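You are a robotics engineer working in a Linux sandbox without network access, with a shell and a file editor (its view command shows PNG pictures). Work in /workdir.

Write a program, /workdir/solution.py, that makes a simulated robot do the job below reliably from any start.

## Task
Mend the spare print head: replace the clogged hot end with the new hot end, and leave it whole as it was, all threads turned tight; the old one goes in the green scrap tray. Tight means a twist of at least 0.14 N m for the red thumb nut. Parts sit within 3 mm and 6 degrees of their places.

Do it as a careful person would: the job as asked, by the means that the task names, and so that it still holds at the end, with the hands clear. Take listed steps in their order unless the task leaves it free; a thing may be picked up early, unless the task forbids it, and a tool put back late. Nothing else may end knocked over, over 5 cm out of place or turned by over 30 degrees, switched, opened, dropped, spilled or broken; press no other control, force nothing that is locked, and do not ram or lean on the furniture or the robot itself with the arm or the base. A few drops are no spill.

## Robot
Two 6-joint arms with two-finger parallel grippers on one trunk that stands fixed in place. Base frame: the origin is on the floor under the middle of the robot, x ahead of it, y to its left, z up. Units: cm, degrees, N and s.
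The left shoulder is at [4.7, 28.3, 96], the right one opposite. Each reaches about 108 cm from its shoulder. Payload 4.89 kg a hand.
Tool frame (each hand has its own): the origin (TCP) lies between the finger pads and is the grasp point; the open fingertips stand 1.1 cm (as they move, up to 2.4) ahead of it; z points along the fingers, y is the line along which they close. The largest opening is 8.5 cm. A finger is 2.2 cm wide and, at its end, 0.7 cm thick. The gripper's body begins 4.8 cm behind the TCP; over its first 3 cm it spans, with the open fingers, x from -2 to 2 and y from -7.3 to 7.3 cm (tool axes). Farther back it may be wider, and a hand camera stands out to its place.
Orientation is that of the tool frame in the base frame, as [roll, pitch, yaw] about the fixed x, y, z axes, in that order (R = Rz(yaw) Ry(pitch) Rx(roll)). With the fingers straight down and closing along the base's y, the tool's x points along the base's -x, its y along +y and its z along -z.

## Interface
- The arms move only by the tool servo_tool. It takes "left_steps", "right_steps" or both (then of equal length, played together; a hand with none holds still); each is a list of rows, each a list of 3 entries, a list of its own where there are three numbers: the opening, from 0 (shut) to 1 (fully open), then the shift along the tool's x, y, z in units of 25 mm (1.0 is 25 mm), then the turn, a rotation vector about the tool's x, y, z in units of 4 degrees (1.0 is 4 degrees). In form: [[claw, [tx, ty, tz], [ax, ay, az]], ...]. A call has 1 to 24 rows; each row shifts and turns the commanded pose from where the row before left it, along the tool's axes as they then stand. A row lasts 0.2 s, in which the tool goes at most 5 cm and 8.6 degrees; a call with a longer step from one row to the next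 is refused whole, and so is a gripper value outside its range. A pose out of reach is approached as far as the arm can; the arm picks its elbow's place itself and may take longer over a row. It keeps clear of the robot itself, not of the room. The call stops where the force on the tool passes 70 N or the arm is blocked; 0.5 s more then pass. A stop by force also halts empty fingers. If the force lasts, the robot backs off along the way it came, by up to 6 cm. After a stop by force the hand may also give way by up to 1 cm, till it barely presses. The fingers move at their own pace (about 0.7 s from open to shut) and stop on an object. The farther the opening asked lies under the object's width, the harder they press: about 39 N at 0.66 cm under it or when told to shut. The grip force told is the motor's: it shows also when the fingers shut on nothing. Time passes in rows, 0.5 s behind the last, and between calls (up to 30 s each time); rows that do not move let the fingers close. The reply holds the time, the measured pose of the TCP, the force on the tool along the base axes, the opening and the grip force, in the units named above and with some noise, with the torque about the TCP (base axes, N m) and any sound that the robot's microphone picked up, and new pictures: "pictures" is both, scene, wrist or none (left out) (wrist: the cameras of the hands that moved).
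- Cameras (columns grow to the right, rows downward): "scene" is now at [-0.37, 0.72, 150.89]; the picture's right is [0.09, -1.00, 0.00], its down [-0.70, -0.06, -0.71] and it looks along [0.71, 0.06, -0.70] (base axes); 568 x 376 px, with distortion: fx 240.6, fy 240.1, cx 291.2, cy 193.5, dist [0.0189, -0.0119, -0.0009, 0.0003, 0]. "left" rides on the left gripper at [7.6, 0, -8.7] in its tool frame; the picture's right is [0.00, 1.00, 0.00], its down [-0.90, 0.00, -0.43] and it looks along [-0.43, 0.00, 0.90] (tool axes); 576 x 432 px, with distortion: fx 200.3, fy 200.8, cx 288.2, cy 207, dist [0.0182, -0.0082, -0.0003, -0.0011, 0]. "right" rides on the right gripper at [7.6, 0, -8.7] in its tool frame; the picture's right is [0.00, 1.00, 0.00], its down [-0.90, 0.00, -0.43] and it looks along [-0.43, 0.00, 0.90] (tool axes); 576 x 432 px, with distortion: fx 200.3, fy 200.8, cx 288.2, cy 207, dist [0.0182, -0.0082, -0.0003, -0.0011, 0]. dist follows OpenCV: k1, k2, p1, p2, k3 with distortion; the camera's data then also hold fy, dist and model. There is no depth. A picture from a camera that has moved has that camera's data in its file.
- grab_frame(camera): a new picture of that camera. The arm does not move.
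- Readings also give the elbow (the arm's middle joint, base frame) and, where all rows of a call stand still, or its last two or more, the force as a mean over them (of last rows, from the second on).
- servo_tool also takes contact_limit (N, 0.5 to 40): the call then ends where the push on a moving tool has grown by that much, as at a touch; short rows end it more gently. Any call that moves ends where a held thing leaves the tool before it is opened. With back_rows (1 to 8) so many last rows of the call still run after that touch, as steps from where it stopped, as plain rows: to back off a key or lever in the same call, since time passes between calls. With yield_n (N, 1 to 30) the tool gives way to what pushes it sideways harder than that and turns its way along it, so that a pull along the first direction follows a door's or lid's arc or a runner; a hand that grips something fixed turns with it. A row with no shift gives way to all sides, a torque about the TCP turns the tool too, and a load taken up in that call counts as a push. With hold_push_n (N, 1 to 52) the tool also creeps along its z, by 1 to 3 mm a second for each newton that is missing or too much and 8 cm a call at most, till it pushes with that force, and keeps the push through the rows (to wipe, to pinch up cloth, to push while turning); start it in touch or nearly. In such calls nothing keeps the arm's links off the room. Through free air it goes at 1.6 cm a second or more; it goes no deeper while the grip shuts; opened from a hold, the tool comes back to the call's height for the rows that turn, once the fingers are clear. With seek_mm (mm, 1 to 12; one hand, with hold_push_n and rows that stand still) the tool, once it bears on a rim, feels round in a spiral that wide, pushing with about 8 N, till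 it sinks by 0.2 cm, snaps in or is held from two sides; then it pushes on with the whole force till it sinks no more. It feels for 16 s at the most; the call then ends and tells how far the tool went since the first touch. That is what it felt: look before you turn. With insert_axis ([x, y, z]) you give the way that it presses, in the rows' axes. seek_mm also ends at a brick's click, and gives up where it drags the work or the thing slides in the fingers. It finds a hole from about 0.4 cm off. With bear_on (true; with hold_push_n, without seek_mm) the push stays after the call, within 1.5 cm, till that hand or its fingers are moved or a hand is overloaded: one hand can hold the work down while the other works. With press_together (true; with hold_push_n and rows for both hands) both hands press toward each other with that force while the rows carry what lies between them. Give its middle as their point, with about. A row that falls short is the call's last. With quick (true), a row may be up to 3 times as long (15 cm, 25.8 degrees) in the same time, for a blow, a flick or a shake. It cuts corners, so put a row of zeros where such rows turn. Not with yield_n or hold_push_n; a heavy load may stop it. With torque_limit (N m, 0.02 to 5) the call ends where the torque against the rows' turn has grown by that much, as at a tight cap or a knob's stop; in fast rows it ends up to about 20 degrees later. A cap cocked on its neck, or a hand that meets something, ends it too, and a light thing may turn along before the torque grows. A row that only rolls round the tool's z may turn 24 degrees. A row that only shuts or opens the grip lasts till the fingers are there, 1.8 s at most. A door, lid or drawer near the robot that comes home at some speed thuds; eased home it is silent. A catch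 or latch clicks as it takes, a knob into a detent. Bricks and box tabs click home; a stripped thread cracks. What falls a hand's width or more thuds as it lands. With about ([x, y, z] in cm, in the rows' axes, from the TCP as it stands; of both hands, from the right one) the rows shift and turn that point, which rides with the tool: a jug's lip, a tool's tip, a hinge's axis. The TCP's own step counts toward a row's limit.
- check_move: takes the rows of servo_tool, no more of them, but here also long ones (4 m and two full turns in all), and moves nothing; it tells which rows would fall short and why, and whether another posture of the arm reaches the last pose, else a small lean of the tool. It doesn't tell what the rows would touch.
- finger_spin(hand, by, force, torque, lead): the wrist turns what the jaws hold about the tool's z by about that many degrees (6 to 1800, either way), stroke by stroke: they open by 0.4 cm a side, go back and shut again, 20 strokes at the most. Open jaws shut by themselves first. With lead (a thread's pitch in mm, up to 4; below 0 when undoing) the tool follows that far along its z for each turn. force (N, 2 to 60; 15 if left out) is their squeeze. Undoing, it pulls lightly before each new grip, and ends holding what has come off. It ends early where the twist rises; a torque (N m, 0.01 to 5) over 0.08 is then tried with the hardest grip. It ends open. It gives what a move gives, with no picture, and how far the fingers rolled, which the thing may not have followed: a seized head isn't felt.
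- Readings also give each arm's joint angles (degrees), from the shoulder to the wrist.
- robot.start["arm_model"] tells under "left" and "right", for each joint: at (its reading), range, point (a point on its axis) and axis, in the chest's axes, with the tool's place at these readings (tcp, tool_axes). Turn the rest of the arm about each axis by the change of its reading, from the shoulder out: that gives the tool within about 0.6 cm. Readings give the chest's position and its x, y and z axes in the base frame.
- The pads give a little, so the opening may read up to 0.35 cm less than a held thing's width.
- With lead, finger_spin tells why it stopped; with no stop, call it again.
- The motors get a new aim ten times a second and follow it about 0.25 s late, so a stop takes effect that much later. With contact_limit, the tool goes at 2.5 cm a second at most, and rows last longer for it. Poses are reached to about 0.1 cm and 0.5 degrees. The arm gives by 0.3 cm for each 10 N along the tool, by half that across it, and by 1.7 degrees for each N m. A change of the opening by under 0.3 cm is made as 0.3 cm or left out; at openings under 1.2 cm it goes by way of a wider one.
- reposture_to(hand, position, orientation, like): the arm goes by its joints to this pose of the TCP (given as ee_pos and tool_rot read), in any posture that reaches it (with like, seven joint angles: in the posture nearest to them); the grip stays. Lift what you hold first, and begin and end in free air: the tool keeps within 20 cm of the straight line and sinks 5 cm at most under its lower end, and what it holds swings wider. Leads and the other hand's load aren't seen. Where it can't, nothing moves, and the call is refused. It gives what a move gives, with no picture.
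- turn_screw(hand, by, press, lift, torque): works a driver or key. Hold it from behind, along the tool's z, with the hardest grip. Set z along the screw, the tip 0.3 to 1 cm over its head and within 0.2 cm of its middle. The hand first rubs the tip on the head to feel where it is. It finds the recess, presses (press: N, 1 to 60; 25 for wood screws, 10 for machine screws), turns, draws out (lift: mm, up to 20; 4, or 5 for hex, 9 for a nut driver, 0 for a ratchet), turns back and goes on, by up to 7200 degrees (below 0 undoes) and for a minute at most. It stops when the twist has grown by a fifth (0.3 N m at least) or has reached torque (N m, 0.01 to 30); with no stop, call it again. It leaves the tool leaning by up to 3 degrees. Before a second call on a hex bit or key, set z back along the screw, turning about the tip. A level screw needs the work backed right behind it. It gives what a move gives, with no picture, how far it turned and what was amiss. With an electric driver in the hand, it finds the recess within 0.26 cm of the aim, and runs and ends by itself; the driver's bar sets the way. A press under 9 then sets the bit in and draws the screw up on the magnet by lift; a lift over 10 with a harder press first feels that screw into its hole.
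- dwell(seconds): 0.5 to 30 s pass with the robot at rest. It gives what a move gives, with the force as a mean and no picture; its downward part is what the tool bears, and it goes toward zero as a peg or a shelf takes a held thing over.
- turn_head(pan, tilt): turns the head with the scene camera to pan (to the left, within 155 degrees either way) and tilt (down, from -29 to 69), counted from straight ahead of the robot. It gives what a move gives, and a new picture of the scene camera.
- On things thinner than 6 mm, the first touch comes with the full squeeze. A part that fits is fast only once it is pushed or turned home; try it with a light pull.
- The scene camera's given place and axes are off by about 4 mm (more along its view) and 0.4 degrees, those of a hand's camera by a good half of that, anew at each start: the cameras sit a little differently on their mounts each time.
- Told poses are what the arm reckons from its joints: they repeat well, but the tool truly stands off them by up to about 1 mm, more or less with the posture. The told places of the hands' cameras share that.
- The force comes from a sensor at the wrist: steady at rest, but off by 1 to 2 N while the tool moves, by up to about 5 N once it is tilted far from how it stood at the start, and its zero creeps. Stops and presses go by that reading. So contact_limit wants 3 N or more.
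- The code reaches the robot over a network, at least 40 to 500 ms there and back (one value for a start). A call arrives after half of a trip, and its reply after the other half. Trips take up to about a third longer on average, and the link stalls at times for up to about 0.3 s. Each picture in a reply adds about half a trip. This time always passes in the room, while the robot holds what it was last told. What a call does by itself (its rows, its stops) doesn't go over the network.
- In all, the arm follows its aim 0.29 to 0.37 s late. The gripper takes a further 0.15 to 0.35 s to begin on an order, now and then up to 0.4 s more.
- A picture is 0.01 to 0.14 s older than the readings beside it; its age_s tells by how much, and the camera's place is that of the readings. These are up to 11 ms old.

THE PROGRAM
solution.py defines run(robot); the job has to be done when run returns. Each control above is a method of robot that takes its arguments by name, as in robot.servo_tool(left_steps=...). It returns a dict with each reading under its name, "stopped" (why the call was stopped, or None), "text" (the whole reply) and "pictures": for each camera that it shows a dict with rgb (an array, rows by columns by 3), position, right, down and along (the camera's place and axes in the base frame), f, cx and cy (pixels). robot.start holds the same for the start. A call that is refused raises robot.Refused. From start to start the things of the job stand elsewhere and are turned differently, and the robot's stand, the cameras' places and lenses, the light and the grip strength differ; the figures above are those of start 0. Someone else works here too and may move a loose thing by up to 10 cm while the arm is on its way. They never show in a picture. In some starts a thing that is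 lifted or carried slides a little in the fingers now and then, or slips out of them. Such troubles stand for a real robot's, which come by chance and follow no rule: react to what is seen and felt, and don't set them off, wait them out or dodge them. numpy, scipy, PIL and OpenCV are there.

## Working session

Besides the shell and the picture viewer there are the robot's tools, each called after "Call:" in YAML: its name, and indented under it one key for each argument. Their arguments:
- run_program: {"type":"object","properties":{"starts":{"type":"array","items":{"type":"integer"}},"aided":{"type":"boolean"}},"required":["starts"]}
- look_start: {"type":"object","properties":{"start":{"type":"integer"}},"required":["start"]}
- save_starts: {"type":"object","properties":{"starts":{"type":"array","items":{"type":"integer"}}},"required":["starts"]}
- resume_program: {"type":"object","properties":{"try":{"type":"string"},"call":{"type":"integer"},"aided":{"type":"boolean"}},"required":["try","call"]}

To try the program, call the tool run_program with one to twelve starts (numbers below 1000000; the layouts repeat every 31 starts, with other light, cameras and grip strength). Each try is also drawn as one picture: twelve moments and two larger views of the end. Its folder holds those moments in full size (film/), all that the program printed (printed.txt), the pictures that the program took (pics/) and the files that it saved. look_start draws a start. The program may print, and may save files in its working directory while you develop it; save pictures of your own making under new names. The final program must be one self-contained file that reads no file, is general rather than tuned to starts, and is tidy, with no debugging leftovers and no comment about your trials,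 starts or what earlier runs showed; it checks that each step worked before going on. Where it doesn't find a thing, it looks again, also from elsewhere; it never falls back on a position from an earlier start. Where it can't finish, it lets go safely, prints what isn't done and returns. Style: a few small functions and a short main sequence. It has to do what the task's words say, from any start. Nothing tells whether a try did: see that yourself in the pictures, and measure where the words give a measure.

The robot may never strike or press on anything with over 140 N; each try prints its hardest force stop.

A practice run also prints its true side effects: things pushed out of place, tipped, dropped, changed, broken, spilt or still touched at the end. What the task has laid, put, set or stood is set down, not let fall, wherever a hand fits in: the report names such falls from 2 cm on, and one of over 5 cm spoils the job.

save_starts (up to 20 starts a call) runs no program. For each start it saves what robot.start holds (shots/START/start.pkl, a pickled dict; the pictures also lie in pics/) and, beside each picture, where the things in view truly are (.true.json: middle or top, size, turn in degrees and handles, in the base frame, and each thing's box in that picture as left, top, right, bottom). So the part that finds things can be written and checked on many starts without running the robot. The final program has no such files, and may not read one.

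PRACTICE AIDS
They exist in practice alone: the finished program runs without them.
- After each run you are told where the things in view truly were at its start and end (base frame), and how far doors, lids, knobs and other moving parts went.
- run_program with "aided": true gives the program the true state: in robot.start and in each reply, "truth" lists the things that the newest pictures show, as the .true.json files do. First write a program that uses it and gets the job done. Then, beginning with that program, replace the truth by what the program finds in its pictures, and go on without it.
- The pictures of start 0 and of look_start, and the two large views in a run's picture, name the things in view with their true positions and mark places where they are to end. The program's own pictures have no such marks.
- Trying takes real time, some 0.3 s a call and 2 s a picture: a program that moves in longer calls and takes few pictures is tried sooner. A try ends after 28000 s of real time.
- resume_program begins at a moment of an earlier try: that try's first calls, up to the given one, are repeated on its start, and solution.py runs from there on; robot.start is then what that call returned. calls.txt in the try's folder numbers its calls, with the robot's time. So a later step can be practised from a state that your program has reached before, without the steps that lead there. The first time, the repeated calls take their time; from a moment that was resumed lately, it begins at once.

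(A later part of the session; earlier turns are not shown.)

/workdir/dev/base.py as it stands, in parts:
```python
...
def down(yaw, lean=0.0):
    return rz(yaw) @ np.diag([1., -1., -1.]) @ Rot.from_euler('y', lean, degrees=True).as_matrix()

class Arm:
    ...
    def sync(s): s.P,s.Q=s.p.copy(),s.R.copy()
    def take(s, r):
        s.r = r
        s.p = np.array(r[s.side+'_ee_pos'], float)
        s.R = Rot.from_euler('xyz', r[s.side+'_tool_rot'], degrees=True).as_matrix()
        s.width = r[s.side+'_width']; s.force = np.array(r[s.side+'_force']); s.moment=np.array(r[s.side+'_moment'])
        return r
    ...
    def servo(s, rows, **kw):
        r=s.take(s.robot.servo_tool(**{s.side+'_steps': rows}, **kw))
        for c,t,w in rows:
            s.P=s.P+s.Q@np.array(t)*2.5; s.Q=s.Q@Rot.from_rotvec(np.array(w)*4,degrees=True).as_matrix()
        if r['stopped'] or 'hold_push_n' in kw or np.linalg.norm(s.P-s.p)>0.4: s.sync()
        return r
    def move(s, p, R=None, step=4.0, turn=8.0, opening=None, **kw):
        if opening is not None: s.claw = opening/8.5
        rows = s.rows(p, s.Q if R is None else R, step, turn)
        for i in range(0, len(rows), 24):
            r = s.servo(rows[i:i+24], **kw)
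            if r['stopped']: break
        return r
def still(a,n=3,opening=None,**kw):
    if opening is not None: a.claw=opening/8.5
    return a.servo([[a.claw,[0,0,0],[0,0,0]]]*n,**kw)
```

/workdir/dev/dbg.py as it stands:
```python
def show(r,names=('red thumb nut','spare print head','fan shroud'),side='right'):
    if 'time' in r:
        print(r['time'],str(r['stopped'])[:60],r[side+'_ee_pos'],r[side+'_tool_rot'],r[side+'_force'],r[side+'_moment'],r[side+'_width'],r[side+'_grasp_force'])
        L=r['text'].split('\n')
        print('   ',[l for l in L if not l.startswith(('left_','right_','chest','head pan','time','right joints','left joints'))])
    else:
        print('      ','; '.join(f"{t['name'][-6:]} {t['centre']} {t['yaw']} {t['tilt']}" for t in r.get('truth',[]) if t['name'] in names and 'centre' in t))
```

Call:
resume_program:
  try: "runs/011_start0"
  call: 288
  aided: true

```text
start 0: the program ran to its end; ended at 753 s after 59 calls; force stops 0; side effects: ph shroud is still touched; ph nut0 is still touched; picture: runs/014_start0/film.png
truly, at the start (base frame, cm): spare print head middle [74.9, -3.9, 83.0], turned -62.0 degrees; new hot end middle [87.7, -9.8, 81.1], turned 175.0 degrees; fan shroud middle [75.7, -5.4, 83.6], turned -62.0 degrees; red thumb nut middle [72.5, -7.1, 85.7], turned -62.0 degrees; red thumb nut middle [78.8, -3.7, 85.7], turned -62.0 degrees; clogged hot end middle [75.9, -5.9, 83.0], turned -62.0 degrees; green scrap tray top [61.5, 11.3, 80.4], turned -45.0 degrees; cross screwdriver middle [62.9, 46.0, 92.5], turned 39.0 degrees; green scrap tray middle [61.5, 11.3, 81.1], turned -45.0 degrees; red spare gear middle [70.7, 26.2, 80.7], turned -5.0 degrees; blue spare gear middle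 [77.1, 24.7, 80.7], turned -25.0 degrees; yellow spare gear middle [77.8, 18.4, 80.7], turned -45.0 degrees; yellow filament offcut middle [77.9, 29.9, 80.1], turned -37.0 degrees; dryer heat dial middle [88.8, 21.7, 84.2], turned to 0.0 degrees (shut 0.0, open 240.0); wiping cloth middle [45.5, 62.2, 91.3], its own corners [[28.5, 62.5, 91.3], [44.6, 45.6, 91.4], [61.7, 61.8, 91.3], [45.6, 78.6, 91.3]], 100% lying open; printed case lid middle [85.9, 12.4, 80.8], turned -41.0 degrees
truly, at the end (base frame, cm): spare print head middle [74.6, -4.1, 83.0], turned -62.0 degrees; new hot end middle [75.7, -6.2, 83.0], turned -62.0 degrees; fan shroud middle [75.5, -5.6, 83.6], turned -62.0 degrees; red thumb nut middle [72.2, -7.3, 86.0], turned -174.0 degrees; red thumb nut middle [80.0, -17.0, 81.1], turned 27.0 degrees; clogged hot end middle [62.0, 10.9, 81.5], turned -45.0 degrees; green scrap tray top [61.5, 11.3, 80.4], turned -45.0 degrees; green scrap tray middle [61.5, 11.3, 81.1], turned -45.0 degrees; printed case lid middle [85.9, 12.4, 80.8], turned -41.0 degrees; yellow spare gear middle [77.8, 18.4, 80.7], turned -45.0 degrees; cross screwdriver middle [62.9, 46.0, 92.5], turned 39.0 degrees; half printed block middle [96.5, 9.5, 80.6], turned -17.0 degrees; pliers middle [103.9, 0.4, 80.8], turned -37.0 degrees; hex key middle [103.9, -9.2, 80.2], turned 130.0 degrees; blue spare gear middle [77.1, 24.7, 80.7], turned -25.0 degrees; dryer start button middle [93.9, 17.6, 84.5], slid to -0.0 (shut 0.0, open 0.2)
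truly, parts that move: dryer heat dial turns from 0 (shut) to 240 (open) degrees: 0 at the start, 0 to 0 on the way, 0 at the end; dryer start button slides from 0 (shut) to 2 (open) mm: -0 at the start, -0 to -0 on the way, -0 at the end
0] -62.0 0; mb nut [72.2, -7.3, 86.0] -131.0 0; mb nut [80.0, -17.0, 81.1] 27.0 0
735.3 None [72.19, -7.27, 88.0] [-179.9, 0.0, -62.9] [-0.1, 0.2, -1.0] [-0.03, 0.01, 0.01] 2.13 39.0
    []
       t head [74.6, -4.1, 83.0] -62.0 0; mb nut [72.2, -7.3, 86.0] -135.0 0; mb nut [80.0, -17.0, 81.1] 27.0 0
737.0 None [72.19, -7.27, 88.0] [-179.9, 0.0, -66.8] [-0.3, 0.3, -0.7] [-0.03, -0.03, 0.01] 2.13 39.2
    []
       t head [74.6, -4.1, 83.0] -62.0 0; mb nut [72.2, -7.3, 86.0] -139.0 0; mb nut [80.0, -17.0, 81.1] 27.0 0
738.8 None [72.19, -7.27, 88.0] [-179.9, 0.0, -70.6] [0.5, 0.1, -0.7] [-0.01, 0.09, 0.01] 2.13 39.0
    []
       t head [74.6, -4.1, 83.0] -62.0 0; mb nut [72.2, -7.3, 86.0] -143.0 0; mb nut [80.0, -17.0, 81.1] 27.0 0
740.6 None [72.18, -7.27, 88.0] [-179.9, 0.1, -74.7] [-0.5, -0.2, -0.8] [0.02, -0.04, 0.04] 2.13 39.4
    []
       t head [74.6, -4.1, 83.0] -62.0 0; mb nut [72.2, -7.3, 86.0] -147.0 0; mb nut [80.0, -17.0, 81.1] 27.0 0
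742.3 None [72.18, -7.27, 88.0] [-179.9, 0.1, -78.9] [0.2, 0.3, -0.7] [-0.03, 0.04, 0.03] 2.13 38.6
    []
       t head [74.6, -4.1, 83.0] -62.0 0; mb nut [72.2, -7.3, 86.0] -151.0 0; mb nut [80.0, -17.0, 81.1] 27.0 0
744.1 None [72.18, -7.27, 88.0] [-179.8, 0.1, -82.6] [0.3, 0.3, -0.6] [-0.03, 0.04, 0.03] 2.13 38.5
    []
       t head [74.6, -4.1, 83.0] -62.0 0; mb nut [72.2, -7.3, 86.0] -155.0 0; mb nut [80.0, -17.0, 81.1] 27.0 0
745.9 None [72.18, -7.27, 88.0] [-179.8, 0.1, -86.7] [0.1, 0.2, -0.7] [-0.01, 0.04, 0.03] 2.13 38.9
    []
       t head [74.6, -4.1, 83.0] -62.0 0; mb nut [72.2, -7.3, 86.0] -159.0 0; mb nut [80.0, -17.0, 81.1] 27.0 0
747.7 None [72.17, -7.27, 88.0] [-179.8, 0.2, -90.9] [0.5, -0.1, -0.1] [0.03, 0.1, 0.03] 2.13 38.8
    []
       t head [74.6, -4.1, 83.0] -62.0 0; mb nut [72.2, -7.3, 86.0] -163.0 0; mb nut [80.0, -17.0, 81.1] 27.0 0
749.5 None [72.17, -7.27, 88.0] [-179.8, 0.2, -94.5] [0.2, -0.3, -0.5] [0.05, 0.06, 0.03] 2.13 38.5
    []
       t head [74.6, -4.1, 83.0] -62.0 0; mb nut [72.2, -7.3, 86.0] -166.0 0; mb nut [80.0, -17.0, 81.1] 27.0 0
751.2 None [72.17, -7.27, 88.0] [-179.8, 0.2, -98.7] [-0.3, -0.3, -0.4] [0.05, -0.01, 0.03] 2.13 39.1
    []
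       t head [74.6, -4.1, 83.0] -62.0 0; mb nut [72.2, -7.3, 86.0] -171.0 0; mb nut [80.0, -17.0, 81.1] 27.0 0
753.0 None [72.18, -7.27, 88.0] [-179.9, 0.2, -102.6] [-0.1, -0.1, -0.6] [0.02, -0.15, 0.06] 2.13 38.7
    []
       t head [74.6, -4.1, 83.0] -62.0 0; mb nut [72.2, -7.3, 86.0] -174.0 0; mb nut [80.0, -17.0, 81.1] 27.0 0
```

```bash
cd /workdir; grep -v "^    \[\]" runs/014_start0/printed.txt | cut -c1-260
```

```text
669.6 None [76.01, -14.05, 83.35] [179.7, -0.1, -151.2] [-3.0, -1.4, 8.2] [0.04, 0.15, 0.06] 3.39 0.2
671.0 None [76.01, -13.91, 83.38] [179.8, -0.2, -151.1] [-2.1, 2.7, 9.4] [0.06, 0.14, 0.0] 2.13 39.2
       t head [74.7, -4.1, 83.0] -61.0 0; mb nut [75.9, -14.1, 87.7] -43.0 0; mb nut [80.0, -17.0, 81.1] 27.0 0
680.5 stopped in row 5 (right hand): the force on the tool changed [72.38, -7.17, 89.38] [179.5, 0.1, -2.1] [0.4, 0.3, 0.3] [-0.04, 0.08, 0.01] 2.13 38.6
    ["stopped in row 5 (right hand): the force on the tool changed by as much as was asked; the commanded pose now lies on the row's line, as far along as the tool got"]
684.9 stopped in row 19 (right hand): it sank and bears again, or  [72.18, -7.29, 88.46] [179.7, 0.0, -2.0] [0.8, 0.2, 1.1] [-0.05, -0.01, -0.02] 2.13 38.8
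    ['the right tool went since the first touch: [-0.2, -0.13, -0.93]', 'stopped in row 19 (right hand): it sank and bears again, or is held from two sides; the commanded pose is now the measured one']
       t head [74.6, -4.1, 83.0] -62.0 0; mb nut [72.3, -7.3, 86.2] 106.0 0; mb nut [80.0, -17.0, 81.1] 27.0 0
686.0 None [72.18, -7.29, 88.46] [179.7, 0.0, -2.0] [0.2, 0.5, -2.2] [-0.05, -0.05, -0.01] 2.13 39.3
691.4 None [72.16, -7.32, 88.43] [179.9, 0.2, 58.1] [-1.8, 0.2, -1.4] [-0.13, -0.06, 0.02] 2.13 39.0
       t head [74.6, -4.1, 83.0] -62.0 0; mb nut [72.2, -7.3, 86.1] 166.0 0; mb nut [80.0, -17.0, 81.1] 27.0 0
693.0 None [72.16, -7.32, 88.43] [179.9, 0.2, 58.1] [0.0, 0.6, -0.2] [-0.09, 0.01, 0.0] 3.04 0.0
699.1 None [72.16, -7.29, 88.11] [-179.9, 0.1, -2.1] [0.8, 1.5, -0.1] [-0.04, 0.12, -0.02] 2.2 38.3
704.4 None [72.19, -7.31, 88.07] [-179.9, 0.1, 57.6] [-0.4, 0.4, 1.9] [-0.08, 0.01, 0.03] 2.2 38.8
       t head [74.6, -4.2, 83.0] -62.0 0; mb nut [72.2, -7.3, 86.0] -134.0 0; mb nut [80.0, -17.0, 81.1] 27.0 0
706.4 None [72.18, -7.31, 87.96] [-179.9, 0.1, 58.0] [0.3, 0.1, -0.2] [-0.06, 0.03, 0.0] 3.01 0.2
712.5 None [72.2, -7.28, 88.1] [179.9, 0.0, -2.1] [0.1, -0.6, -0.5] [-0.07, 0.07, -0.01] 2.2 38.7
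717.1 None [72.17, -7.29, 88.02] [179.9, 0.0, 57.7] [-0.2, 0.0, 1.8] [0.0, 0.03, 0.01] 2.2 39.2
       t head [74.6, -4.2, 83.0] -62.0 0; mb nut [72.2, -7.3, 86.0] -74.0 0; mb nut [80.0, -17.0, 81.1] 27.0 0
718.7 None [72.16, -7.29, 87.96] [179.9, -0.1, 58.0] [-0.4, -0.1, 0.7] [-0.01, 0.02, 0.0] 3.01 0.1
725.0 None [72.2, -7.25, 88.01] [179.9, 0.1, -2.3] [0.4, -0.5, 0.6] [-0.03, 0.02, -0.01] 2.13 38.3
726.5 stopped in row 3 (right hand): the torque grew by the amount [72.19, -7.27, 88.01] [-179.9, 0.0, -46.8] [0.4, 0.2, -0.2] [-0.01, 0.05, -0.04] 2.13 39.0
    ['stopped in row 3 (right hand): the torque grew by the amount asked; the commanded pose is now the measured one']
       t head [74.6, -4.1, 83.0] -62.0 0; mb nut [72.2, -7.3, 86.0] -119.0 0; mb nut [80.0, -17.0, 81.1] 27.0 0
728.3 None [72.19, -7.27, 88.01] [-179.9, 0.0, -46.7] [0.0, 0.1, -0.2] [-0.02, -0.01, -0.03] 2.13 38.6
729.8 None [72.19, -7.27, 88.0] [-179.9, 0.0, -50.8] [0.2, 0.2, -0.7] [-0.03, 0.05, 0.02] 2.13 39.2
       t head [74.6, -4.1, 83.0] -62.0 0; mb nut [72.2, -7.3, 86.0] -123.0 0; mb nut [80.0, -17.0, 81.1] 27.0 0
731.8 None [72.19, -7.27, 88.0] [-179.9, 0.0, -54.9] [0.2, 0.0, -0.4] [-0.01, 0.04, 0.0] 2.13 38.6
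       t head [74.6, -4.1, 83.0] -62.0 0; mb nut [72.2, -7.3, 86.0] -127.0 0; mb nut [80.0, -17.0, 81.1] 27.0 0
733.5 None [72.19, -7.27, 88.0] [-179.9, 0.0, -58.7] [0.5, 0.0, -0.9] [-0.01, 0.09, 0.0] 2.13 38.7
       t head [74.6, -4.1, 83.0] -62.0 0; mb nut [72.2, -7.3, 86.0] -131.0 0; mb nut [80.0, -17.0, 81.1] 27.0 0
735.3 None [72.19, -7.27, 88.0] [-179.9, 0.0, -62.9] [-0.1, 0.2, -1.0] [-0.03, 0.01, 0.01] 2.13 39.0
       t head [74.6, -4.1, 83.0] -62.0 0; mb nut [72.2, -7.3, 86.0] -135.0 0; mb nut [80.0, -17.0, 81.1] 27.0 0
737.0 None [72.19, -7.27, 88.0] [-179.9, 0.0, -66.8] [-0.3, 0.3, -0.7] [-0.03, -0.03, 0.01] 2.13 39.2
       t head [74.6, -4.1, 83.0] -62.0 0; mb nut [72.2, -7.3, 86.0] -139.0 0; mb nut [80.0, -17.0, 81.1] 27.0 0
738.8 None [72.19, -7.27, 88.0] [-179.9, 0.0, -70.6] [0.5, 0.1, -0.7] [-0.01, 0.09, 0.01] 2.13 39.0
       t head [74.6, -4.1, 83.0] -62.0 0; mb nut [72.2, -7.3, 86.0] -143.0 0; mb nut [80.0, -17.0, 81.1] 27.0 0
740.6 None [72.18, -7.27, 88.0] [-179.9, 0.1, -74.7] [-0.5, -0.2, -0.8] [0.02, -0.04, 0.04] 2.13 39.4
       t head [74.6, -4.1, 83.0] -62.0 0; mb nut [72.2, -7.3, 86.0] -147.0 0; mb nut [80.0, -17.0, 81.1] 27.0 0
742.3 None [72.18, -7.27, 88.0] [-179.9, 0.1, -78.9] [0.2, 0.3, -0.7] [-0.03, 0.04, 0.03] 2.13 38.6
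       t head [74.6, -4.1, 83.0] -62.0 0; mb nut [72.2, -7.3, 86.0] -151.0 0; mb nut [80.0, -17.0, 81.1] 27.0 0
744.1 None [72.18, -7.27, 88.0] [-179.8, 0.1, -82.6] [0.3, 0.3, -0.6] [-0.03, 0.04, 0.03] 2.13 38.5
       t head [74.6, -4.1, 83.0] -62.0 0; mb nut [72.2, -7.3, 86.0] -155.0 0; mb nut [80.0, -17.0, 81.1] 27.0 0
745.9 None [72.18, -7.27, 88.0] [-179.8, 0.1, -86.7] [0.1, 0.2, -0.7] [-0.01, 0.04, 0.03] 2.13 38.9
       t head [74.6, -4.1, 83.0] -62.0 0; mb nut [72.2, -7.3, 86.0] -159.0 0; mb nut [80.0, -17.0, 81.1] 27.0 0
747.7 None [72.17, -7.27, 88.0] [-179.8, 0.2, -90.9] [0.5, -0.1, -0.1] [0.03, 0.1, 0.03] 2.13 38.8
       t head [74.6, -4.1, 83.0] -62.0 0; mb nut [72.2, -7.3, 86.0] -163.0 0; mb nut [80.0, -17.0, 81.1] 27.0 0
749.5 None [72.17, -7.27, 88.0] [-179.8, 0.2, -94.5] [0.2, -0.3, -0.5] [0.05, 0.06, 0.03] 2.13 38.5
       t head [74.6, -4.1, 83.0] -62.0 0; mb nut [72.2, -7.3, 86.0] -166.0 0; mb nut [80.0, -17.0, 81.1] 27.0 0
751.2 None [72.17, -7.27, 88.0] [-179.8, 0.2, -98.7] [-0.3, -0.3, -0.4] [0.05, -0.01, 0.03] 2.13 39.1
       t head [74.6, -4.1, 83.0] -62.0 0; mb nut [72.2, -7.3, 86.0] -171.0 0; mb nut [80.0, -17.0, 81.1] 27.0 0
753.0 None [72.18, -7.27, 88.0] [-179.9, 0.2, -102.6] [-0.1, -0.1, -0.6] [0.02, -0.15, 0.06] 2.13 38.7
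       t head [74.6, -4.1, 83.0] -62.0 0; mb nut [72.2, -7.3, 86.0] -174.0 0; mb nut [80.0, -17.0, 81.1] 27.0 0
```

```bash
cd /workdir; cat > dev/explore7.py <<'E'
def run(robot):
    np.set_printoptions(precision=2,suppress=True)
    N=('spare print head','red thumb nut')
    def snap():
        r=robot.grab_frame(camera='right'); show(r,N)
    a = Arm(robot,'right')
    still(a,1,3.0); a.sync()
    n=a.p*[1,1,0]
    a.move(n+[0,0,88.4],down(-2))
    a.sync()
    a.move(n+[0,0,88.35],down(-2))
    for k in range(9):
        show(still(a,1,0))
        r=a.servo([[a.claw,[0,0,0.1*24/360/2.5],[0,0,6]]]*13,torque_limit=0.08); show(r)
        snap()
        if r['stopped']: break
        show(still(a,1,3.0)); a.sync()
        a.servo([[a.claw,[0,0,0],[0,0,-6]]]*13)
        a.move(n+[0,0,88.35],down(-2))
    show(still(a,4))
    show(still(a,1,3.0)); a.sync()
    y=np.degrees(np.arctan2(a.R[1,0],a.R[0,0]))
    if not -200<y<-2 : 
        a.servo([[a.claw,[0,0,0],[0,0,-6]]]*4)
    show(still(a,4))
    show(still(a,1,0))
    for k in range(24):
        a.servo([[a.claw,[0,0,0],[0,0,0.75]]]+[[a.claw,[0,0,0],[0,0,0]]]*3); show(a.r)
        if k%4==3: snap()
E
cat dev/base.py dev/dbg.py dev/explore7.py > solution.py; tail -2 runs/014_start0/calls.txt
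```

```text
346 753.0 s servo_tool
347 753.2 s grab_frame
```

Call:
resume_program:
  try: "runs/014_start0"
  call: 346
  aided: true

```text
start 0: the program ran to its end; ended at 847 s after 59 calls; force stops 0; side effects: ph nut0 is still touched; picture: runs/015_start0/film.png
truly, at the start (base frame, cm): spare print head middle [74.9, -3.9, 83.0], turned -62.0 degrees; new hot end middle [87.7, -9.8, 81.1], turned 175.0 degrees; fan shroud middle [75.7, -5.4, 83.6], turned -62.0 degrees; red thumb nut middle [72.5, -7.1, 85.7], turned -62.0 degrees; red thumb nut middle [78.8, -3.7, 85.7], turned -62.0 degrees; clogged hot end middle [75.9, -5.9, 83.0], turned -62.0 degrees; green scrap tray top [61.5, 11.3, 80.4], turned -45.0 degrees; cross screwdriver middle [62.9, 46.0, 92.5], turned 39.0 degrees; green scrap tray middle [61.5, 11.3, 81.1], turned -45.0 degrees; red spare gear middle [70.7, 26.2, 80.7], turned -5.0 degrees; blue spare gear middle [77.1, 24.7, 80.7], turned -25.0 degrees; yellow spare gear middle [77.8, 18.4, 80.7], turned -45.0 degrees; yellow filament offcut middle [77.9, 29.9, 80.1], turned -37.0 degrees; dryer heat dial middle [88.8, 21.7, 84.2], turned to 0.0 degrees (shut 0.0, open 240.0); wiping cloth middle [45.5, 62.2, 91.3], its own corners [[28.5, 62.5, 91.3], [44.6, 45.6, 91.4], [61.7, 61.8, 91.3], [45.6, 78.6, 91.3]], 100% lying open; printed case lid middle [85.9, 12.4, 80.8], turned -41.0 degrees
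truly, at the end (base frame, cm): spare print head middle [76.0, -6.1, 83.0], turned -97.0 degrees; new hot end middle [75.7, -8.4, 83.0], turned -97.0 degrees; fan shroud middle [75.9, -7.8, 83.6], turned -97.0 degrees; red thumb nut middle [72.2, -7.3, 85.7], turned 54.0 degrees; red thumb nut middle [80.0, -17.0, 81.1], turned 27.0 degrees; clogged hot end middle [62.0, 10.9, 81.5], turned -45.0 degrees; green scrap tray top [61.5, 11.3, 80.4], turned -45.0 degrees; green scrap tray middle [61.5, 11.3, 81.1], turned -45.0 degrees; printed case lid middle [85.9, 12.4, 80.8], turned -41.0 degrees; yellow spare gear middle [77.8, 18.4, 80.7], turned -45.0 degrees; cross screwdriver middle [62.9, 46.0, 92.5], turned 39.0 degrees; half printed block middle [96.5, 9.5, 80.6], turned -17.0 degrees; pliers middle [103.9, 0.4, 80.8], turned -37.0 degrees; dryer start button middle [93.9, 17.6, 84.5], slid to -0.0 (shut 0.0, open 0.2); blue spare gear middle [77.1, 24.7, 80.7], turned -25.0 degrees; dryer heat dial middle [88.8, 21.7, 84.2], turned to 0.0 degrees (shut 0.0, open 240.0)
truly, parts that move: dryer heat dial turns from 0 (shut) to 240 (open) degrees: 0 at the start, 0 to 0 on the way, 0 at the end; dryer start button slides from 0 (shut) to 2 (open) mm: -0 at the start, -0 to -0 on the way, -0 at the end
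[]
818.6 None [72.21, -7.3, 88.29] [179.7, -0.2, -148.6] [-0.5, 0.6, -0.4] [-0.18, 0.01, 0.14] 2.24 38.8
    []
820.1 None [72.21, -7.34, 88.27] [179.7, -0.1, -151.5] [-1.1, 1.3, -0.6] [-0.23, -0.06, 0.1] 2.24 38.9
    []
       t head [75.1, -4.7, 83.0] -72.0 0; mb nut [72.2, -7.3, 85.7] 82.0 0; mb nut [80.0, -17.0, 81.1] 27.0 0
821.9 None [72.2, -7.35, 88.27] [179.7, -0.2, -154.6] [-0.2, 1.0, -0.9] [0.03, 0.08, 0.13] 2.24 39.0
    []
823.5 None [72.19, -7.33, 88.26] [-180.0, -0.3, -157.6] [0.3, 1.3, -0.5] [0.08, 0.07, 0.17] 2.2 38.7
    []
825.1 None [72.19, -7.33, 88.26] [180.0, -0.3, -160.6] [0.7, -0.6, -0.7] [0.12, 0.12, 0.0] 2.2 39.2
    []
826.9 None [72.18, -7.33, 88.26] [179.9, -0.4, -163.7] [0.6, 0.1, -0.7] [0.17, 0.17, -0.03] 2.2 39.0
    []
       t head [75.1, -4.7, 83.0] -72.0 0; mb nut [72.2, -7.3, 85.7] 81.0 0; mb nut [80.0, -17.0, 81.1] 27.0 0
828.6 None [72.18, -7.33, 88.25] [179.9, -0.3, -167.0] [0.0, 0.5, -0.4] [0.05, 0.08, -0.05] 2.17 38.8
    []
830.2 None [72.18, -7.33, 88.25] [179.9, -0.3, -169.5] [0.5, 0.1, -0.8] [0.09, 0.18, 0.04] 2.13 38.4
    []
831.8 None [72.16, -7.31, 88.25] [179.8, -0.4, -172.4] [-0.5, 1.0, -0.8] [-0.1, 0.06, 0.13] 2.13 38.9
    []
834.2 None [72.18, -7.3, 88.25] [179.9, -0.1, -175.7] [0.0, 0.0, -0.7] [-0.07, 0.14, 0.04] 2.13 38.8
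    []
       t head [75.3, -4.8, 83.0] -76.0 0; mb nut [72.2, -7.3, 85.7] 77.0 0; mb nut [80.0, -17.0, 81.1] 27.0 0
836.0 None [72.22, -7.34, 88.28] [179.8, -0.1, -178.7] [0.0, 1.7, -0.5] [-0.15, 0.07, 0.12] 2.13 38.8
    []
837.5 None [72.2, -7.31, 88.29] [179.8, -0.2, 178.4] [-0.5, 1.4, -0.6] [-0.08, 0.07, 0.12] 2.13 39.0
    []
839.1 None [72.2, -7.32, 88.3] [179.8, -0.2, 175.4] [-0.1, 1.0, -0.7] [0.04, 0.11, 0.09] 2.13 38.6
    []
840.6 None [72.19, -7.29, 88.31] [179.8, -0.2, 172.5] [-0.3, 0.5, -1.0] [-0.03, 0.04, 0.11] 2.13 38.6
    []
       t head [75.7, -5.5, 83.0] -87.0 0; mb nut [72.2, -7.3, 85.8] 66.0 0; mb nut [80.0, -17.0, 81.1] 27.0 0
842.4 None [72.21, -7.31, 88.33] [179.8, -0.2, 169.3] [-0.8, 0.3, -0.4] [-0.01, 0.0, 0.03] 2.13 38.9
    []
844.0 None [72.17, -7.32, 88.32] [179.8, -0.1, 166.4] [0.0, 1.6, -0.6] [0.29, 0.06, 0.22] 2.13 38.8
    []
845.5 None [72.22, -7.33, 88.36] [180.0, -0.3, 163.5] [-1.3, 1.0, -1.0] [0.01, 0.13, 0.11] 2.13 39.0
    []
847.1 None [72.21, -7.29, 88.29] [180.0, -0.3, 160.5] [0.4, 1.4, -1.0] [-0.08, 0.09, 0.13] 2.13 39.2
    []
       t head [76.0, -6.1, 83.0] -97.0 0; mb nut [72.2, -7.3, 85.7] 54.0 0; mb nut [80.0, -17.0, 81.1] 27.0 0
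```

```bash
cd /workdir; grep -v "^    \[\]" runs/015_start0/printed.txt | cut -c1-200 | sed 's/; mb nut \[80.0.*//' | head -32
```

```text
760.1 None [72.25, -7.28, 88.42] [-180.0, -0.2, -1.8] [0.1, 0.9, -0.4] [-0.06, 0.01, -0.01] 2.2 39.1
764.6 None [72.23, -7.22, 88.35] [-180.0, -0.1, 46.0] [1.9, 0.3, 2.3] [0.02, 0.11, 0.02] 2.2 39.1
       t head [74.6, -4.1, 83.0] -62.0 0; mb nut [72.2, -7.3, 85.9] -127.0 0
766.2 None [72.23, -7.22, 88.25] [-180.0, -0.1, 45.9] [0.4, -0.1, -0.2] [0.01, 0.07, 0.0] 3.08 0.0
771.9 None [72.15, -7.3, 88.32] [-179.9, 0.0, -2.0] [0.4, 0.3, -0.8] [-0.02, 0.06, 0.0] 2.24 39.0
776.2 None [72.08, -7.31, 88.26] [179.9, 0.2, 45.9] [-3.8, -0.5, 2.6] [-0.07, -0.06, 0.02] 2.24 38.5
       t head [74.6, -4.2, 83.0] -63.0 0; mb nut [72.1, -7.3, 85.8] -79.0 0
778.2 None [72.08, -7.31, 88.26] [179.9, 0.2, 45.7] [-0.2, -0.1, -0.3] [0.01, -0.02, 0.0] 3.01 0.1
784.1 None [72.26, -7.28, 88.29] [-179.9, -0.2, -1.8] [0.3, -3.0, -0.2] [-0.03, 0.06, -0.03] 2.17 38.9
788.7 None [72.29, -7.22, 88.21] [180.0, -0.4, 46.3] [0.7, -1.3, 1.9] [-0.01, 0.08, 0.03] 2.17 38.5
       t head [74.7, -4.3, 83.0] -64.0 0; mb nut [72.2, -7.3, 85.7] -29.0 0
790.3 None [72.26, -7.21, 88.16] [-179.9, -0.3, 46.3] [0.5, -0.3, -0.9] [0.06, 0.08, 0.01] 3.04 0.1
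796.0 None [72.15, -7.29, 88.35] [179.5, -0.1, -1.9] [0.7, -2.4, -0.5] [-0.02, 0.12, -0.01] 2.2 38.8
799.6 stopped in row 11 (right hand): the torque grew by the amoun [72.21, -7.33, 88.32] [-179.9, -0.1, 135.7] [0.2, 0.8, 0.0] [-0.1, 0.02, -0.18] 2.13 38.7
    ['stopped in row 11 (right hand): the torque grew by the amount asked; the commanded pose is now the measured one']
       t head [74.7, -4.2, 83.0] -64.0 0; mb nut [72.2, -7.3, 85.7] 101.0 0
801.4 None [72.21, -7.33, 88.32] [-180.0, -0.1, 136.1] [-0.1, 0.6, -0.1] [-0.14, 0.24, -0.06] 2.13 38.7
802.9 None [72.21, -7.33, 88.32] [-180.0, -0.1, 136.1] [0.3, 0.5, -0.9] [-0.07, 0.05, -0.01] 3.04 0.1
806.0 None [72.21, -7.34, 88.32] [-180.0, -0.1, -128.0] [0.3, 0.2, -0.6] [-0.03, 0.06, 0.0] 3.04 0.1
807.4 None [72.19, -7.33, 88.32] [179.9, -0.1, -128.0] [-2.0, 0.6, 0.3] [-0.16, -0.06, 0.05] 2.2 39.0
809.0 None [72.12, -7.32, 88.31] [179.8, -0.1, -130.7] [-1.8, 1.3, -0.1] [-0.03, 0.09, 0.1] 2.2 39.0
810.5 None [72.22, -7.27, 88.3] [179.8, -0.1, -133.6] [-0.2, 0.6, -0.8] [-0.05, -0.02, 0.09] 2.2 38.8
812.1 None [72.21, -7.26, 88.3] [179.7, -0.1, -136.6] [-0.9, 2.0, -1.0] [0.07, 0.13, 0.08] 2.2 38.7
813.7 None [72.21, -7.33, 88.3] [179.7, 0.0, -139.5] [-0.6, 1.2, -0.9] [-0.21, -0.13, 0.1] 2.2 38.8
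       t head [74.9, -4.4, 83.0] -67.0 0; mb nut [72.2, -7.3, 85.7] 91.0 0
815.5 None [72.18, -7.31, 88.3] [179.8, -0.1, -142.7] [0.3, -0.2, -0.6] [0.23, 0.12, 0.04] 2.2 39.2
817.0 None [72.25, -7.28, 88.29] [179.7, -0.2, -145.7] [-0.7, 0.1, -0.5] [-0.06, 0.05, 0.1] 2.24 38.7
818.6 None [72.21, -7.3, 88.29] [179.7, -0.2, -148.6] [-0.5, 0.6, -0.4] [-0.18, 0.01, 0.14] 2.24 38.8
820.1 None [72.21, -7.34, 88.27] [179.7, -0.1, -151.5] [-1.1, 1.3, -0.6] [-0.23, -0.06, 0.1] 2.24 38.9
       t head [75.1, -4.7, 83.0] -72.0 0; mb nut [72.2, -7.3, 85.7] 82.0 0
821.9 None [72.2, -7.35, 88.27] [179.7, -0.2, -154.6] [-0.2, 1.0, -0.9] [0.03, 0.08, 0.13] 2.24 39.0
823.5 None [72.19, -7.33, 88.26] [-180.0, -0.3, -157.6] [0.3, 1.3, -0.5] [0.08, 0.07, 0.17] 2.2 38.7
```

```bash
cd /workdir; cat > dev/explore7.py <<'E'
def run(robot):
    np.set_printoptions(precision=2,suppress=True)
    N=('spare print head','red thumb nut')
    def snap():
        r=robot.grab_frame(camera='right'); show(r,N)
    a = Arm(robot,'right')
    show(still(a,1,0))
    show(still(a,8,hold_push_n=20)); 
    for k in range(30):
        a.servo([[a.claw,[0,0,0],[0,0,0.75]]]+[[a.claw,[0,0,0],[0,0,0]]]*1,hold_push_n=20)
        L=[a.moment[2]]; t=[l for l in a.r['text'].split('\n') if not l.startswith(('left_','right_','chest','head pan','time','right joints','left joints'))]
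        for j in range(3):
            a.take(robot.dwell(seconds=0.5)); L.append(a.moment[2])
        print(a.r['time'],a.p,a.r['right_tool_rot'],a.force,np.array(L),a.width,t,[(x['yaw']) for x in a.r['truth'] if x['name'] in N])
        if k%3==2: snap()
E
cat dev/base.py dev/dbg.py dev/explore7.py > solution.py; grep -n " 806.0 " runs/015_start0/calls.txt
```

```text
374:374 806.0 s servo_tool
```

Call:
resume_program:
  try: "runs/015_start0"
  call: 374
  aided: true

```text
start 0: the program ran to its end; ended at 950 s after 132 calls; force stops 0; side effects: ph shroud is still touched; ph nut0 is still touched; picture: runs/016_start0/film.png
truly, at the start (base frame, cm): spare print head middle [74.9, -3.9, 83.0], turned -62.0 degrees; new hot end middle [87.7, -9.8, 81.1], turned 175.0 degrees; fan shroud middle [75.7, -5.4, 83.6], turned -62.0 degrees; red thumb nut middle [72.5, -7.1, 85.7], turned -62.0 degrees; red thumb nut middle [78.8, -3.7, 85.7], turned -62.0 degrees; clogged hot end middle [75.9, -5.9, 83.0], turned -62.0 degrees; green scrap tray top [61.5, 11.3, 80.4], turned -45.0 degrees; cross screwdriver middle [62.9, 46.0, 92.5], turned 39.0 degrees; green scrap tray middle [61.5, 11.3, 81.1], turned -45.0 degrees; red spare gear middle [70.7, 26.2, 80.7], turned -5.0 degrees; blue spare gear middle [77.1, 24.7, 80.7], turned -25.0 degrees; yellow spare gear middle [77.8, 18.4, 80.7], turned -45.0 degrees; yellow filament offcut middle [77.9, 29.9, 80.1], turned -37.0 degrees; dryer heat dial middle [88.8, 21.7, 84.2], turned to 0.0 degrees (shut 0.0, open 240.0); wiping cloth middle [45.5, 62.2, 91.3], its own corners [[28.5, 62.5, 91.3], [44.6, 45.6, 91.4], [61.7, 61.8, 91.3], [45.6, 78.6, 91.3]], 100% lying open; printed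 case lid middle [85.9, 12.4, 80.8], turned -41.0 degrees
truly, at the end (base frame, cm): spare print head middle [75.3, -4.4, 83.0], turned -67.0 degrees; new hot end middle [76.1, -6.5, 83.0], turned -67.0 degrees; fan shroud middle [76.0, -5.9, 83.6], turned -67.0 degrees; red thumb nut middle [72.6, -7.3, 85.7], turned 74.0 degrees; red thumb nut middle [80.0, -17.0, 81.1], turned 27.0 degrees; clogged hot end middle [62.0, 10.9, 81.5], turned -45.0 degrees; green scrap tray top [61.5, 11.3, 80.4], turned -45.0 degrees; green scrap tray middle [61.5, 11.3, 81.1], turned -45.0 degrees; printed case lid middle [85.9, 12.4, 80.8], turned -41.0 degrees; yellow spare gear middle [77.8, 18.4, 80.7], turned -45.0 degrees; cross screwdriver middle [62.9, 46.0, 92.5], turned 39.0 degrees; half printed block middle [96.5, 9.5, 80.6], turned -17.0 degrees; pliers middle [103.9, 0.4, 80.8], turned -37.0 degrees; hex key middle [103.9, -9.2, 80.2], turned 130.0 degrees; blue spare gear middle [77.1, 24.7, 80.7], turned -25.0 degrees; dryer start button middle [93.9, 17.6, 84.5], slid to -0.0 (shut 0.0, open 0.2)
truly, parts that move: dryer heat dial turns from 0 (shut) to 240 (open) degrees: 0 at the start, 0 to 0 on the way, 0 at the end; dryer start button slides from 0 (shut) to 2 (open) mm: -0 at the start, -0 to -0 on the way, -0 at the end

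879.6 [72.34 -7.29 87.58] [179.9, 0.3, -172.8] [-2.3 -1.3 20.1] [0.26 0.45 0.21 0.2 ] 2.17 [] [-64.0, 82.0, 27.0]
       t head [74.7, -4.2, 83.0] -64.0 0; mb nut [72.2, -7.3, 85.7] 82.0 0; mb nut [80.0, -17.0, 81.1] 27.0 0
884.4 [72.3  -7.29 87.55] [180.0, 0.2, -175.4] [-2.1 -1.2 19.9] [0.49 0.3  0.29 0.27] 2.17 [] [-64.0, 81.0, 27.0]
889.1 [72.25 -7.3  87.51] [179.9, 0.3, -178.4] [-1.6 -0.7 17.8] [0.45 0.38 0.26 0.27] 2.17 [] [-64.0, 80.0, 27.0]
893.6 [72.23 -7.3  87.47] [179.9, 0.2, 178.6] [-3.2 -1.2 19.5] [0.48 0.36 0.33 0.35] 2.2 [] [-64.0, 79.0, 27.0]
       t head [74.7, -4.2, 83.0] -64.0 0; mb nut [72.2, -7.3, 85.7] 79.0 0; mb nut [80.0, -17.0, 81.1] 27.0 0
898.6 [72.19 -7.29 87.43] [179.7, 0.2, 175.6] [-5.2 -1.9 18.2] [0.52 0.43 0.4  0.34] 2.2 [] [-64.0, 79.0, 27.0]
903.2 [72.12 -7.27 87.41] [179.8, 0.0, 172.6] [-6.9 -1.9 21.5] [0.41 0.36 0.3  0.31] 2.2 [] [-64.0, 79.0, 27.0]
907.8 [72.07 -7.26 87.39] [179.7, 0.4, 170.0] [-10.4  -1.5  19.9] [0.68 0.6  0.59 0.4 ] 2.24 [] [-64.0, 78.0, 27.0]
       t head [74.8, -4.2, 83.0] -64.0 0; mb nut [72.3, -7.3, 85.7] 78.0 0; mb nut [80.0, -17.0, 81.1] 27.0 0
912.6 [72.04 -7.26 87.39] [179.5, 0.2, 166.9] [-11.   -1.4  21.8] [0.63 0.54 0.42 0.38] 2.24 [] [-64.0, 78.0, 27.0]
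917.1 [72.02 -7.23 87.4 ] [179.4, -0.1, 164.2] [-12.8  -2.1  20.1] [0.64 0.49 0.48 0.39] 2.2 [] [-64.0, 78.0, 27.0]
921.7 [71.98 -7.18 87.39] [179.4, -0.3, 160.6] [-12.5   0.3  19.1] [0.57 0.46 0.41 0.35] 2.2 [] [-64.0, 78.0, 27.0]
       t head [74.8, -4.2, 83.0] -64.0 0; mb nut [72.3, -7.3, 85.7] 78.0 0; mb nut [80.0, -17.0, 81.1] 27.0 0
926.4 [71.94 -7.15 87.39] [179.3, 0.0, 157.6] [-13.7   1.8  21.2] [0.44 0.34 0.28 0.25] 2.2 [] [-64.0, 78.0, 27.0]
931.0 [71.92 -7.11 87.4 ] [179.4, -0.3, 154.7] [-15.6   0.8  20.5] [0.38 0.3  0.31 0.18] 2.17 [] [-64.0, 78.0, 27.0]
935.5 [71.94 -7.07 87.4 ] [179.4, -0.2, 151.7] [-11.7   4.3  18.8] [0.53 0.43 0.43 0.32] 2.13 [] [-64.0, 78.0, 27.0]
       t head [74.9, -4.2, 83.0] -64.0 0; mb nut [72.4, -7.3, 85.7] 78.0 0; mb nut [80.0, -17.0, 81.1] 27.0 0
940.4 [71.96 -7.06 87.42] [179.4, -0.3, 148.9] [-12.7   4.   22.5] [0.59 0.5  0.5  0.35] 2.13 [] [-65.0, 77.0, 27.0]
944.9 [72.04 -6.97 87.4 ] [179.4, -0.3, 145.9] [-10.2   5.   20.3] [0.56 0.33 0.25 0.23] 2.13 [] [-66.0, 76.0, 27.0]
949.5 [72.13 -6.98 87.41] [179.3, -0.4, 143.1] [-4.2  8.5 19.1] [0.5  0.44 0.36 0.43] 2.17 [] [-67.0, 74.0, 27.0]
       t head [75.3, -4.4, 83.0] -67.0 0; mb nut [72.6, -7.3, 85.7] 74.0 0; mb nut [80.0, -17.0, 81.1] 27.0 0
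```

```bash
cd /workdir; grep -v "^    \[\]" runs/016_start0/printed.txt | cut -c1-200 | sed 's/; mb nut \[80.0.*//' | head -22
```

```text
807.4 None [72.18, -7.32, 88.31] [179.9, -0.1, -128.0] [-2.0, 0.6, 0.3] [-0.16, -0.06, 0.05] 2.2 38.5
809.8 None [72.17, -7.32, 88.3] [-179.9, 0.1, -127.9] [-5.3, -2.1, 20.5] [-0.08, 0.21, 0.05] 2.2 38.7
814.4 [72.18 -7.31 88.26] [-179.9, 0.2, -130.6] [-4.4 -1.7 17.9] [0.15 0.07 0.05 0.04] 2.24 [] [-64.0, 101.0, 27.0]
819.0 [72.22 -7.31 88.15] [-180.0, 0.0, -133.7] [-4.  -1.3 18.9] [0.11 0.05 0.02 0.01] 2.24 [] [-64.0, 101.0, 27.0]
823.5 [72.23 -7.28 88.07] [-179.9, 0.2, -136.9] [-5.  -1.8 20. ] [ 0.08  0.02  0.01 -0.01] 2.2 [] [-64.0, 101.0, 27.0]
       t head [74.7, -4.2, 83.0] -64.0 0; mb nut [72.2, -7.3, 85.7] 101.0 0
828.4 [72.25 -7.26 88.01] [-179.9, 0.3, -140.0] [-4.  -1.1 17.2] [ 0.06  0.   -0.02 -0.01] 2.2 [] [-64.0, 101.0, 27.0]
832.9 [72.27 -7.26 87.96] [-179.9, 0.1, -143.0] [-1.1  1.6 17.7] [ 0.04 -0.01 -0.03 -0.02] 2.2 [] [-64.0, 101.0, 27.0]
837.7 [72.28 -7.3  87.87] [179.9, 0.2, -145.8] [-1.5  0.7 18.5] [-0.03 -0.05 -0.08 -0.04] 2.17 [] [-64.0, 101.0, 27.0]
       t head [74.7, -4.2, 83.0] -64.0 0; mb nut [72.2, -7.3, 85.7] 101.0 0
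842.5 [72.26 -7.27 87.78] [179.9, 0.3, -149.0] [-2.5 -1.3 19.6] [ 0.04 -0.02 -0.01 -0.04] 2.13 [] [-64.0, 101.0, 27.0]
847.2 [72.29 -7.25 87.75] [-179.8, 0.0, -151.7] [-1.1 -0.7 17.9] [0.13 0.08 0.08 0.03] 2.13 [] [-64.0, 101.0, 27.0]
851.8 [72.29 -7.27 87.73] [180.0, 0.2, -154.8] [-1.7  1.6 19.8] [0.19 0.08 0.08 0.07] 2.13 [] [-64.0, 98.0, 27.0]
       t head [74.7, -4.2, 83.0] -64.0 0; mb nut [72.2, -7.3, 85.7] 98.0 0
856.5 [72.3  -7.27 87.71] [179.9, 0.1, -157.8] [-2.6 -1.6 21.6] [0.19 0.13 0.1  0.07] 2.13 [] [-64.0, 96.0, 27.0]
861.1 [72.34 -7.27 87.66] [179.9, 0.1, -160.7] [-2.2 -1.4 20.8] [0.25 0.15 0.09 0.08] 2.13 [] [-64.0, 93.0, 27.0]
865.7 [72.34 -7.27 87.64] [179.9, 0.3, -163.7] [-1.7 -1.6 20.5] [0.27 0.16 0.1  0.1 ] 2.17 [] [-64.0, 91.0, 27.0]
       t head [74.7, -4.2, 83.0] -64.0 0; mb nut [72.2, -7.3, 85.7] 91.0 0
870.5 [72.35 -7.27 87.63] [179.9, 0.1, -166.6] [-3.  -1.6 21.1] [0.25 0.17 0.08 0.1 ] 2.17 [] [-64.0, 88.0, 27.0]
875.0 [72.36 -7.29 87.6 ] [179.9, 0.2, -169.6] [-1.8 -1.1 20.6] [0.28 0.17 0.15 0.12] 2.17 [] [-64.0, 86.0, 27.0]
879.6 [72.34 -7.29 87.58] [179.9, 0.3, -172.8] [-2.3 -1.3 20.1] [0.26 0.45 0.21 0.2 ] 2.17 [] [-64.0, 82.0, 27.0]
       t head [74.7, -4.2, 83.0] -64.0 0; mb nut [72.2, -7.3, 85.7] 82.0 0
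```

```bash
cd /workdir; cat > dev/explore7.py <<'E'
def run(robot):
    np.set_printoptions(precision=2,suppress=True)
    N=('spare print head','red thumb nut')
    a = Arm(robot,'right')
    def snap():
        r=robot.grab_frame(camera='right'); print([t for t in r['truth'] if t['name'] in N][1], [t['yaw'] for t in r['truth'] if t['name'] in N])
    n=np.array([72.2,-7.31,0])
    # back off first
    show(still(a,1,0))
    show(a.servo([[0,[0,0,0],[0,0,-5]]]*5)); snap()
    y=np.degrees(np.arctan2(a.R[1,0],a.R[0,0]))
    for lim,sg in [(0.04,1),(0.08,1),(0.12,1),(0.16,1),(0.2,1),(0.25,1),(0.1,-1),(0.14,-1),(0.18,-1),(0.25,1),(0.3,1),(0.35,1),(0.4,1),(0.5,1),(0.6,1),(0.8,1)]:
        still(a,1,3.0); a.sync()
        y=np.degrees(np.arctan2(a.R[1,0],a.R[0,0]))
        if (y+100)%360>180 and (y+100)%360<300 or 30<y<120: y+=108
        a.move(n+[0,0,88.5],down(y))
        still(a,1,0)
        still(a,3,hold_push_n=15,bear_on=True); m0=a.moment[2]
        r=a.servo([[0,[0,0,0],[0,0,sg*1.0]]]*18,hold_push_n=15,torque_limit=lim)
        print('lim',lim*sg,'y0',round(y,1),'m0',m0); show(r); snap()
E
cat dev/base.py dev/dbg.py dev/explore7.py > solution.py
```

```text
(no output)
```

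Call:
resume_program:
  try: "runs/015_start0"
  call: 374
  aided: true

```text
start 0: the program ran to its end; ended at 941 s after 99 calls; force stops 0; side effects: none; picture: runs/017_start0/film.png
truly, at the start (base frame, cm): spare print head middle [74.9, -3.9, 83.0], turned -62.0 degrees; new hot end middle [87.7, -9.8, 81.1], turned 175.0 degrees; fan shroud middle [75.7, -5.4, 83.6], turned -62.0 degrees; red thumb nut middle [72.5, -7.1, 85.7], turned -62.0 degrees; red thumb nut middle [78.8, -3.7, 85.7], turned -62.0 degrees; clogged hot end middle [75.9, -5.9, 83.0], turned -62.0 degrees; green scrap tray top [61.5, 11.3, 80.4], turned -45.0 degrees; cross screwdriver middle [62.9, 46.0, 92.5], turned 39.0 degrees; green scrap tray middle [61.5, 11.3, 81.1], turned -45.0 degrees; red spare gear middle [70.7, 26.2, 80.7], turned -5.0 degrees; blue spare gear middle [77.1, 24.7, 80.7], turned -25.0 degrees; yellow spare gear middle [77.8, 18.4, 80.7], turned -45.0 degrees; yellow filament offcut middle [77.9, 29.9, 80.1], turned -37.0 degrees; dryer heat dial middle [88.8, 21.7, 84.2], turned to 0.0 degrees (shut 0.0, open 240.0); wiping cloth middle [45.5, 62.2, 91.3], its own corners [[28.5, 62.5, 91.3], [44.6, 45.6, 91.4], [61.7, 61.8, 91.3], [45.6, 78.6, 91.3]], 100% lying open; printed case lid middle [85.9, 12.4, 80.8], turned -41.0 degrees
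truly, at the end (base frame, cm): spare print head middle [77.3, -1.8, 83.0], turned -71.0 degrees; new hot end middle [78.0, -4.0, 83.0], turned -71.0 degrees; fan shroud middle [77.8, -3.4, 83.6], turned -72.0 degrees; red thumb nut middle [74.4, -4.6, 85.7], turned 48.0 degrees; red thumb nut middle [80.0, -17.0, 81.1], turned 27.0 degrees; clogged hot end middle [62.0, 10.9, 81.5], turned -45.0 degrees; green scrap tray top [61.5, 11.3, 80.4], turned -45.0 degrees; green scrap tray middle [61.5, 11.3, 81.1], turned -45.0 degrees; printed case lid middle [85.9, 12.4, 80.8], turned -41.0 degrees; yellow spare gear middle [77.8, 18.4, 80.7], turned -45.0 degrees; cross screwdriver middle [62.9, 46.0, 92.5], turned 39.0 degrees; half printed block middle [96.5, 9.5, 80.6], turned -17.0 degrees; pliers middle [103.9, 0.4, 80.8], turned -37.0 degrees; blue spare gear middle [77.1, 24.7, 80.7], turned -25.0 degrees; dryer start button middle [93.9, 17.6, 84.5], slid to -0.0 (shut 0.0, open 0.2); dryer heat dial middle [88.8, 21.7, 84.2], turned to 0.0 degrees (shut 0.0, open 240.0)
truly, parts that move: dryer heat dial turns from 0 (shut) to 240 (open) degrees: 0 at the start, 0 to 0 on the way, 0 at the end; dryer start button slides from 0 (shut) to 2 (open) mm: -0 at the start, -0 to -0 on the way, -0 at the end
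2, -7.4, 85.7], 'size': [2.2, 2.1, 2.2], 'yaw': 89.0, 'tilt': 0, 'foot_top_z': [84.6, 86.8]} [-64.0, 89.0, 27.0]
lim 0.3 y0 -126.3 m0 -0.03
888.5 stopped in row 3 (right hand): the torque grew by the amount [72.23, -7.27, 88.48] [-179.7, 0.2, -129.7] [0.4, 0.2, -0.3] [-0.07, 0.03, -0.25] 2.13 38.9
    ['stopped in row 3 (right hand): the torque grew by the amount asked; the commanded pose is now the measured one']
{'name': 'red thumb nut', 'centre': [72.2, -7.4, 85.7], 'size': [2.2, 2.1, 2.2], 'yaw': 87.0, 'tilt': 0, 'foot_top_z': [84.6, 86.8]} [-64.0, 87.0, 27.0]
lim 0.35 y0 -129.0 m0 0.01
895.1 stopped in row 3 (right hand): the torque grew by the amount [72.25, -7.28, 88.45] [-179.8, 0.1, -133.3] [-0.3, 0.4, 0.6] [0.01, 0.0, -0.2] 2.13 38.5
    ['stopped in row 3 (right hand): the torque grew by the amount asked; the commanded pose is now the measured one']
{'name': 'red thumb nut', 'centre': [72.2, -7.4, 85.7], 'size': [2.2, 2.1, 2.2], 'yaw': 84.0, 'tilt': 0, 'foot_top_z': [84.6, 86.8]} [-64.0, 84.0, 27.0]
lim 0.4 y0 -133.1 m0 0.0
901.6 stopped in row 3 (right hand): the torque grew by the amount [72.27, -7.27, 88.4] [-179.7, 0.1, -138.9] [0.4, 0.0, 0.2] [0.0, 0.08, -0.15] 2.17 38.8
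    ['stopped in row 3 (right hand): the torque grew by the amount asked; the commanded pose is now the measured one']
{'name': 'red thumb nut', 'centre': [72.2, -7.4, 85.7], 'size': [2.2, 2.1, 2.2], 'yaw': 79.0, 'tilt': 0, 'foot_top_z': [84.6, 86.8]} [-64.0, 79.0, 27.0]
lim 0.5 y0 -138.8 m0 0.07
912.7 None [72.29, -7.43, 88.01] [179.7, 0.4, 150.0] [-4.7, -4.8, 15.4] [-0.12, 0.0, 0.26] 2.13 38.7
    []
{'name': 'red thumb nut', 'centre': [72.2, -7.4, 85.7], 'size': [2.2, 2.1, 2.2], 'yaw': 76.0, 'tilt': 0, 'foot_top_z': [84.6, 86.8]} [-64.0, 76.0, 27.0]
lim 0.6 y0 257.8 m0 -0.01
928.9 stopped in row 18 (right hand): the held thing left the tool [72.05, -7.09, 86.85] [-179.9, -0.7, -173.0] [0.3, 0.2, -0.4] [-0.02, 0.05, 0.0] 0.0 31.7
    ['stopped in row 18 (right hand): the held thing left the tool; the commanded pose is now the measured one']
{'name': 'red thumb nut', 'centre': [74.7, -6.7, 85.7], 'size': [2.2, 2.1, 2.2], 'yaw': 55.0, 'tilt': 0, 'foot_top_z': [84.6, 86.8]} [-64.0, 55.0, 27.0]
lim 0.8 y0 -65.0 m0 0.0
941.1 None [72.31, -7.31, 82.41] [-179.8, 0.1, -137.1] [-3.1, 0.7, 13.5] [-0.06, 0.15, 0.11] 0.0 31.6
    []
{'name': 'red thumb nut', 'centre': [74.4, -4.6, 85.7], 'size': [2.2, 2.1, 2.2], 'yaw': 48.0, 'tilt': 0, 'foot_top_z': [84.6, 86.8]} [-71.0, 48.0, 27.0]
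```

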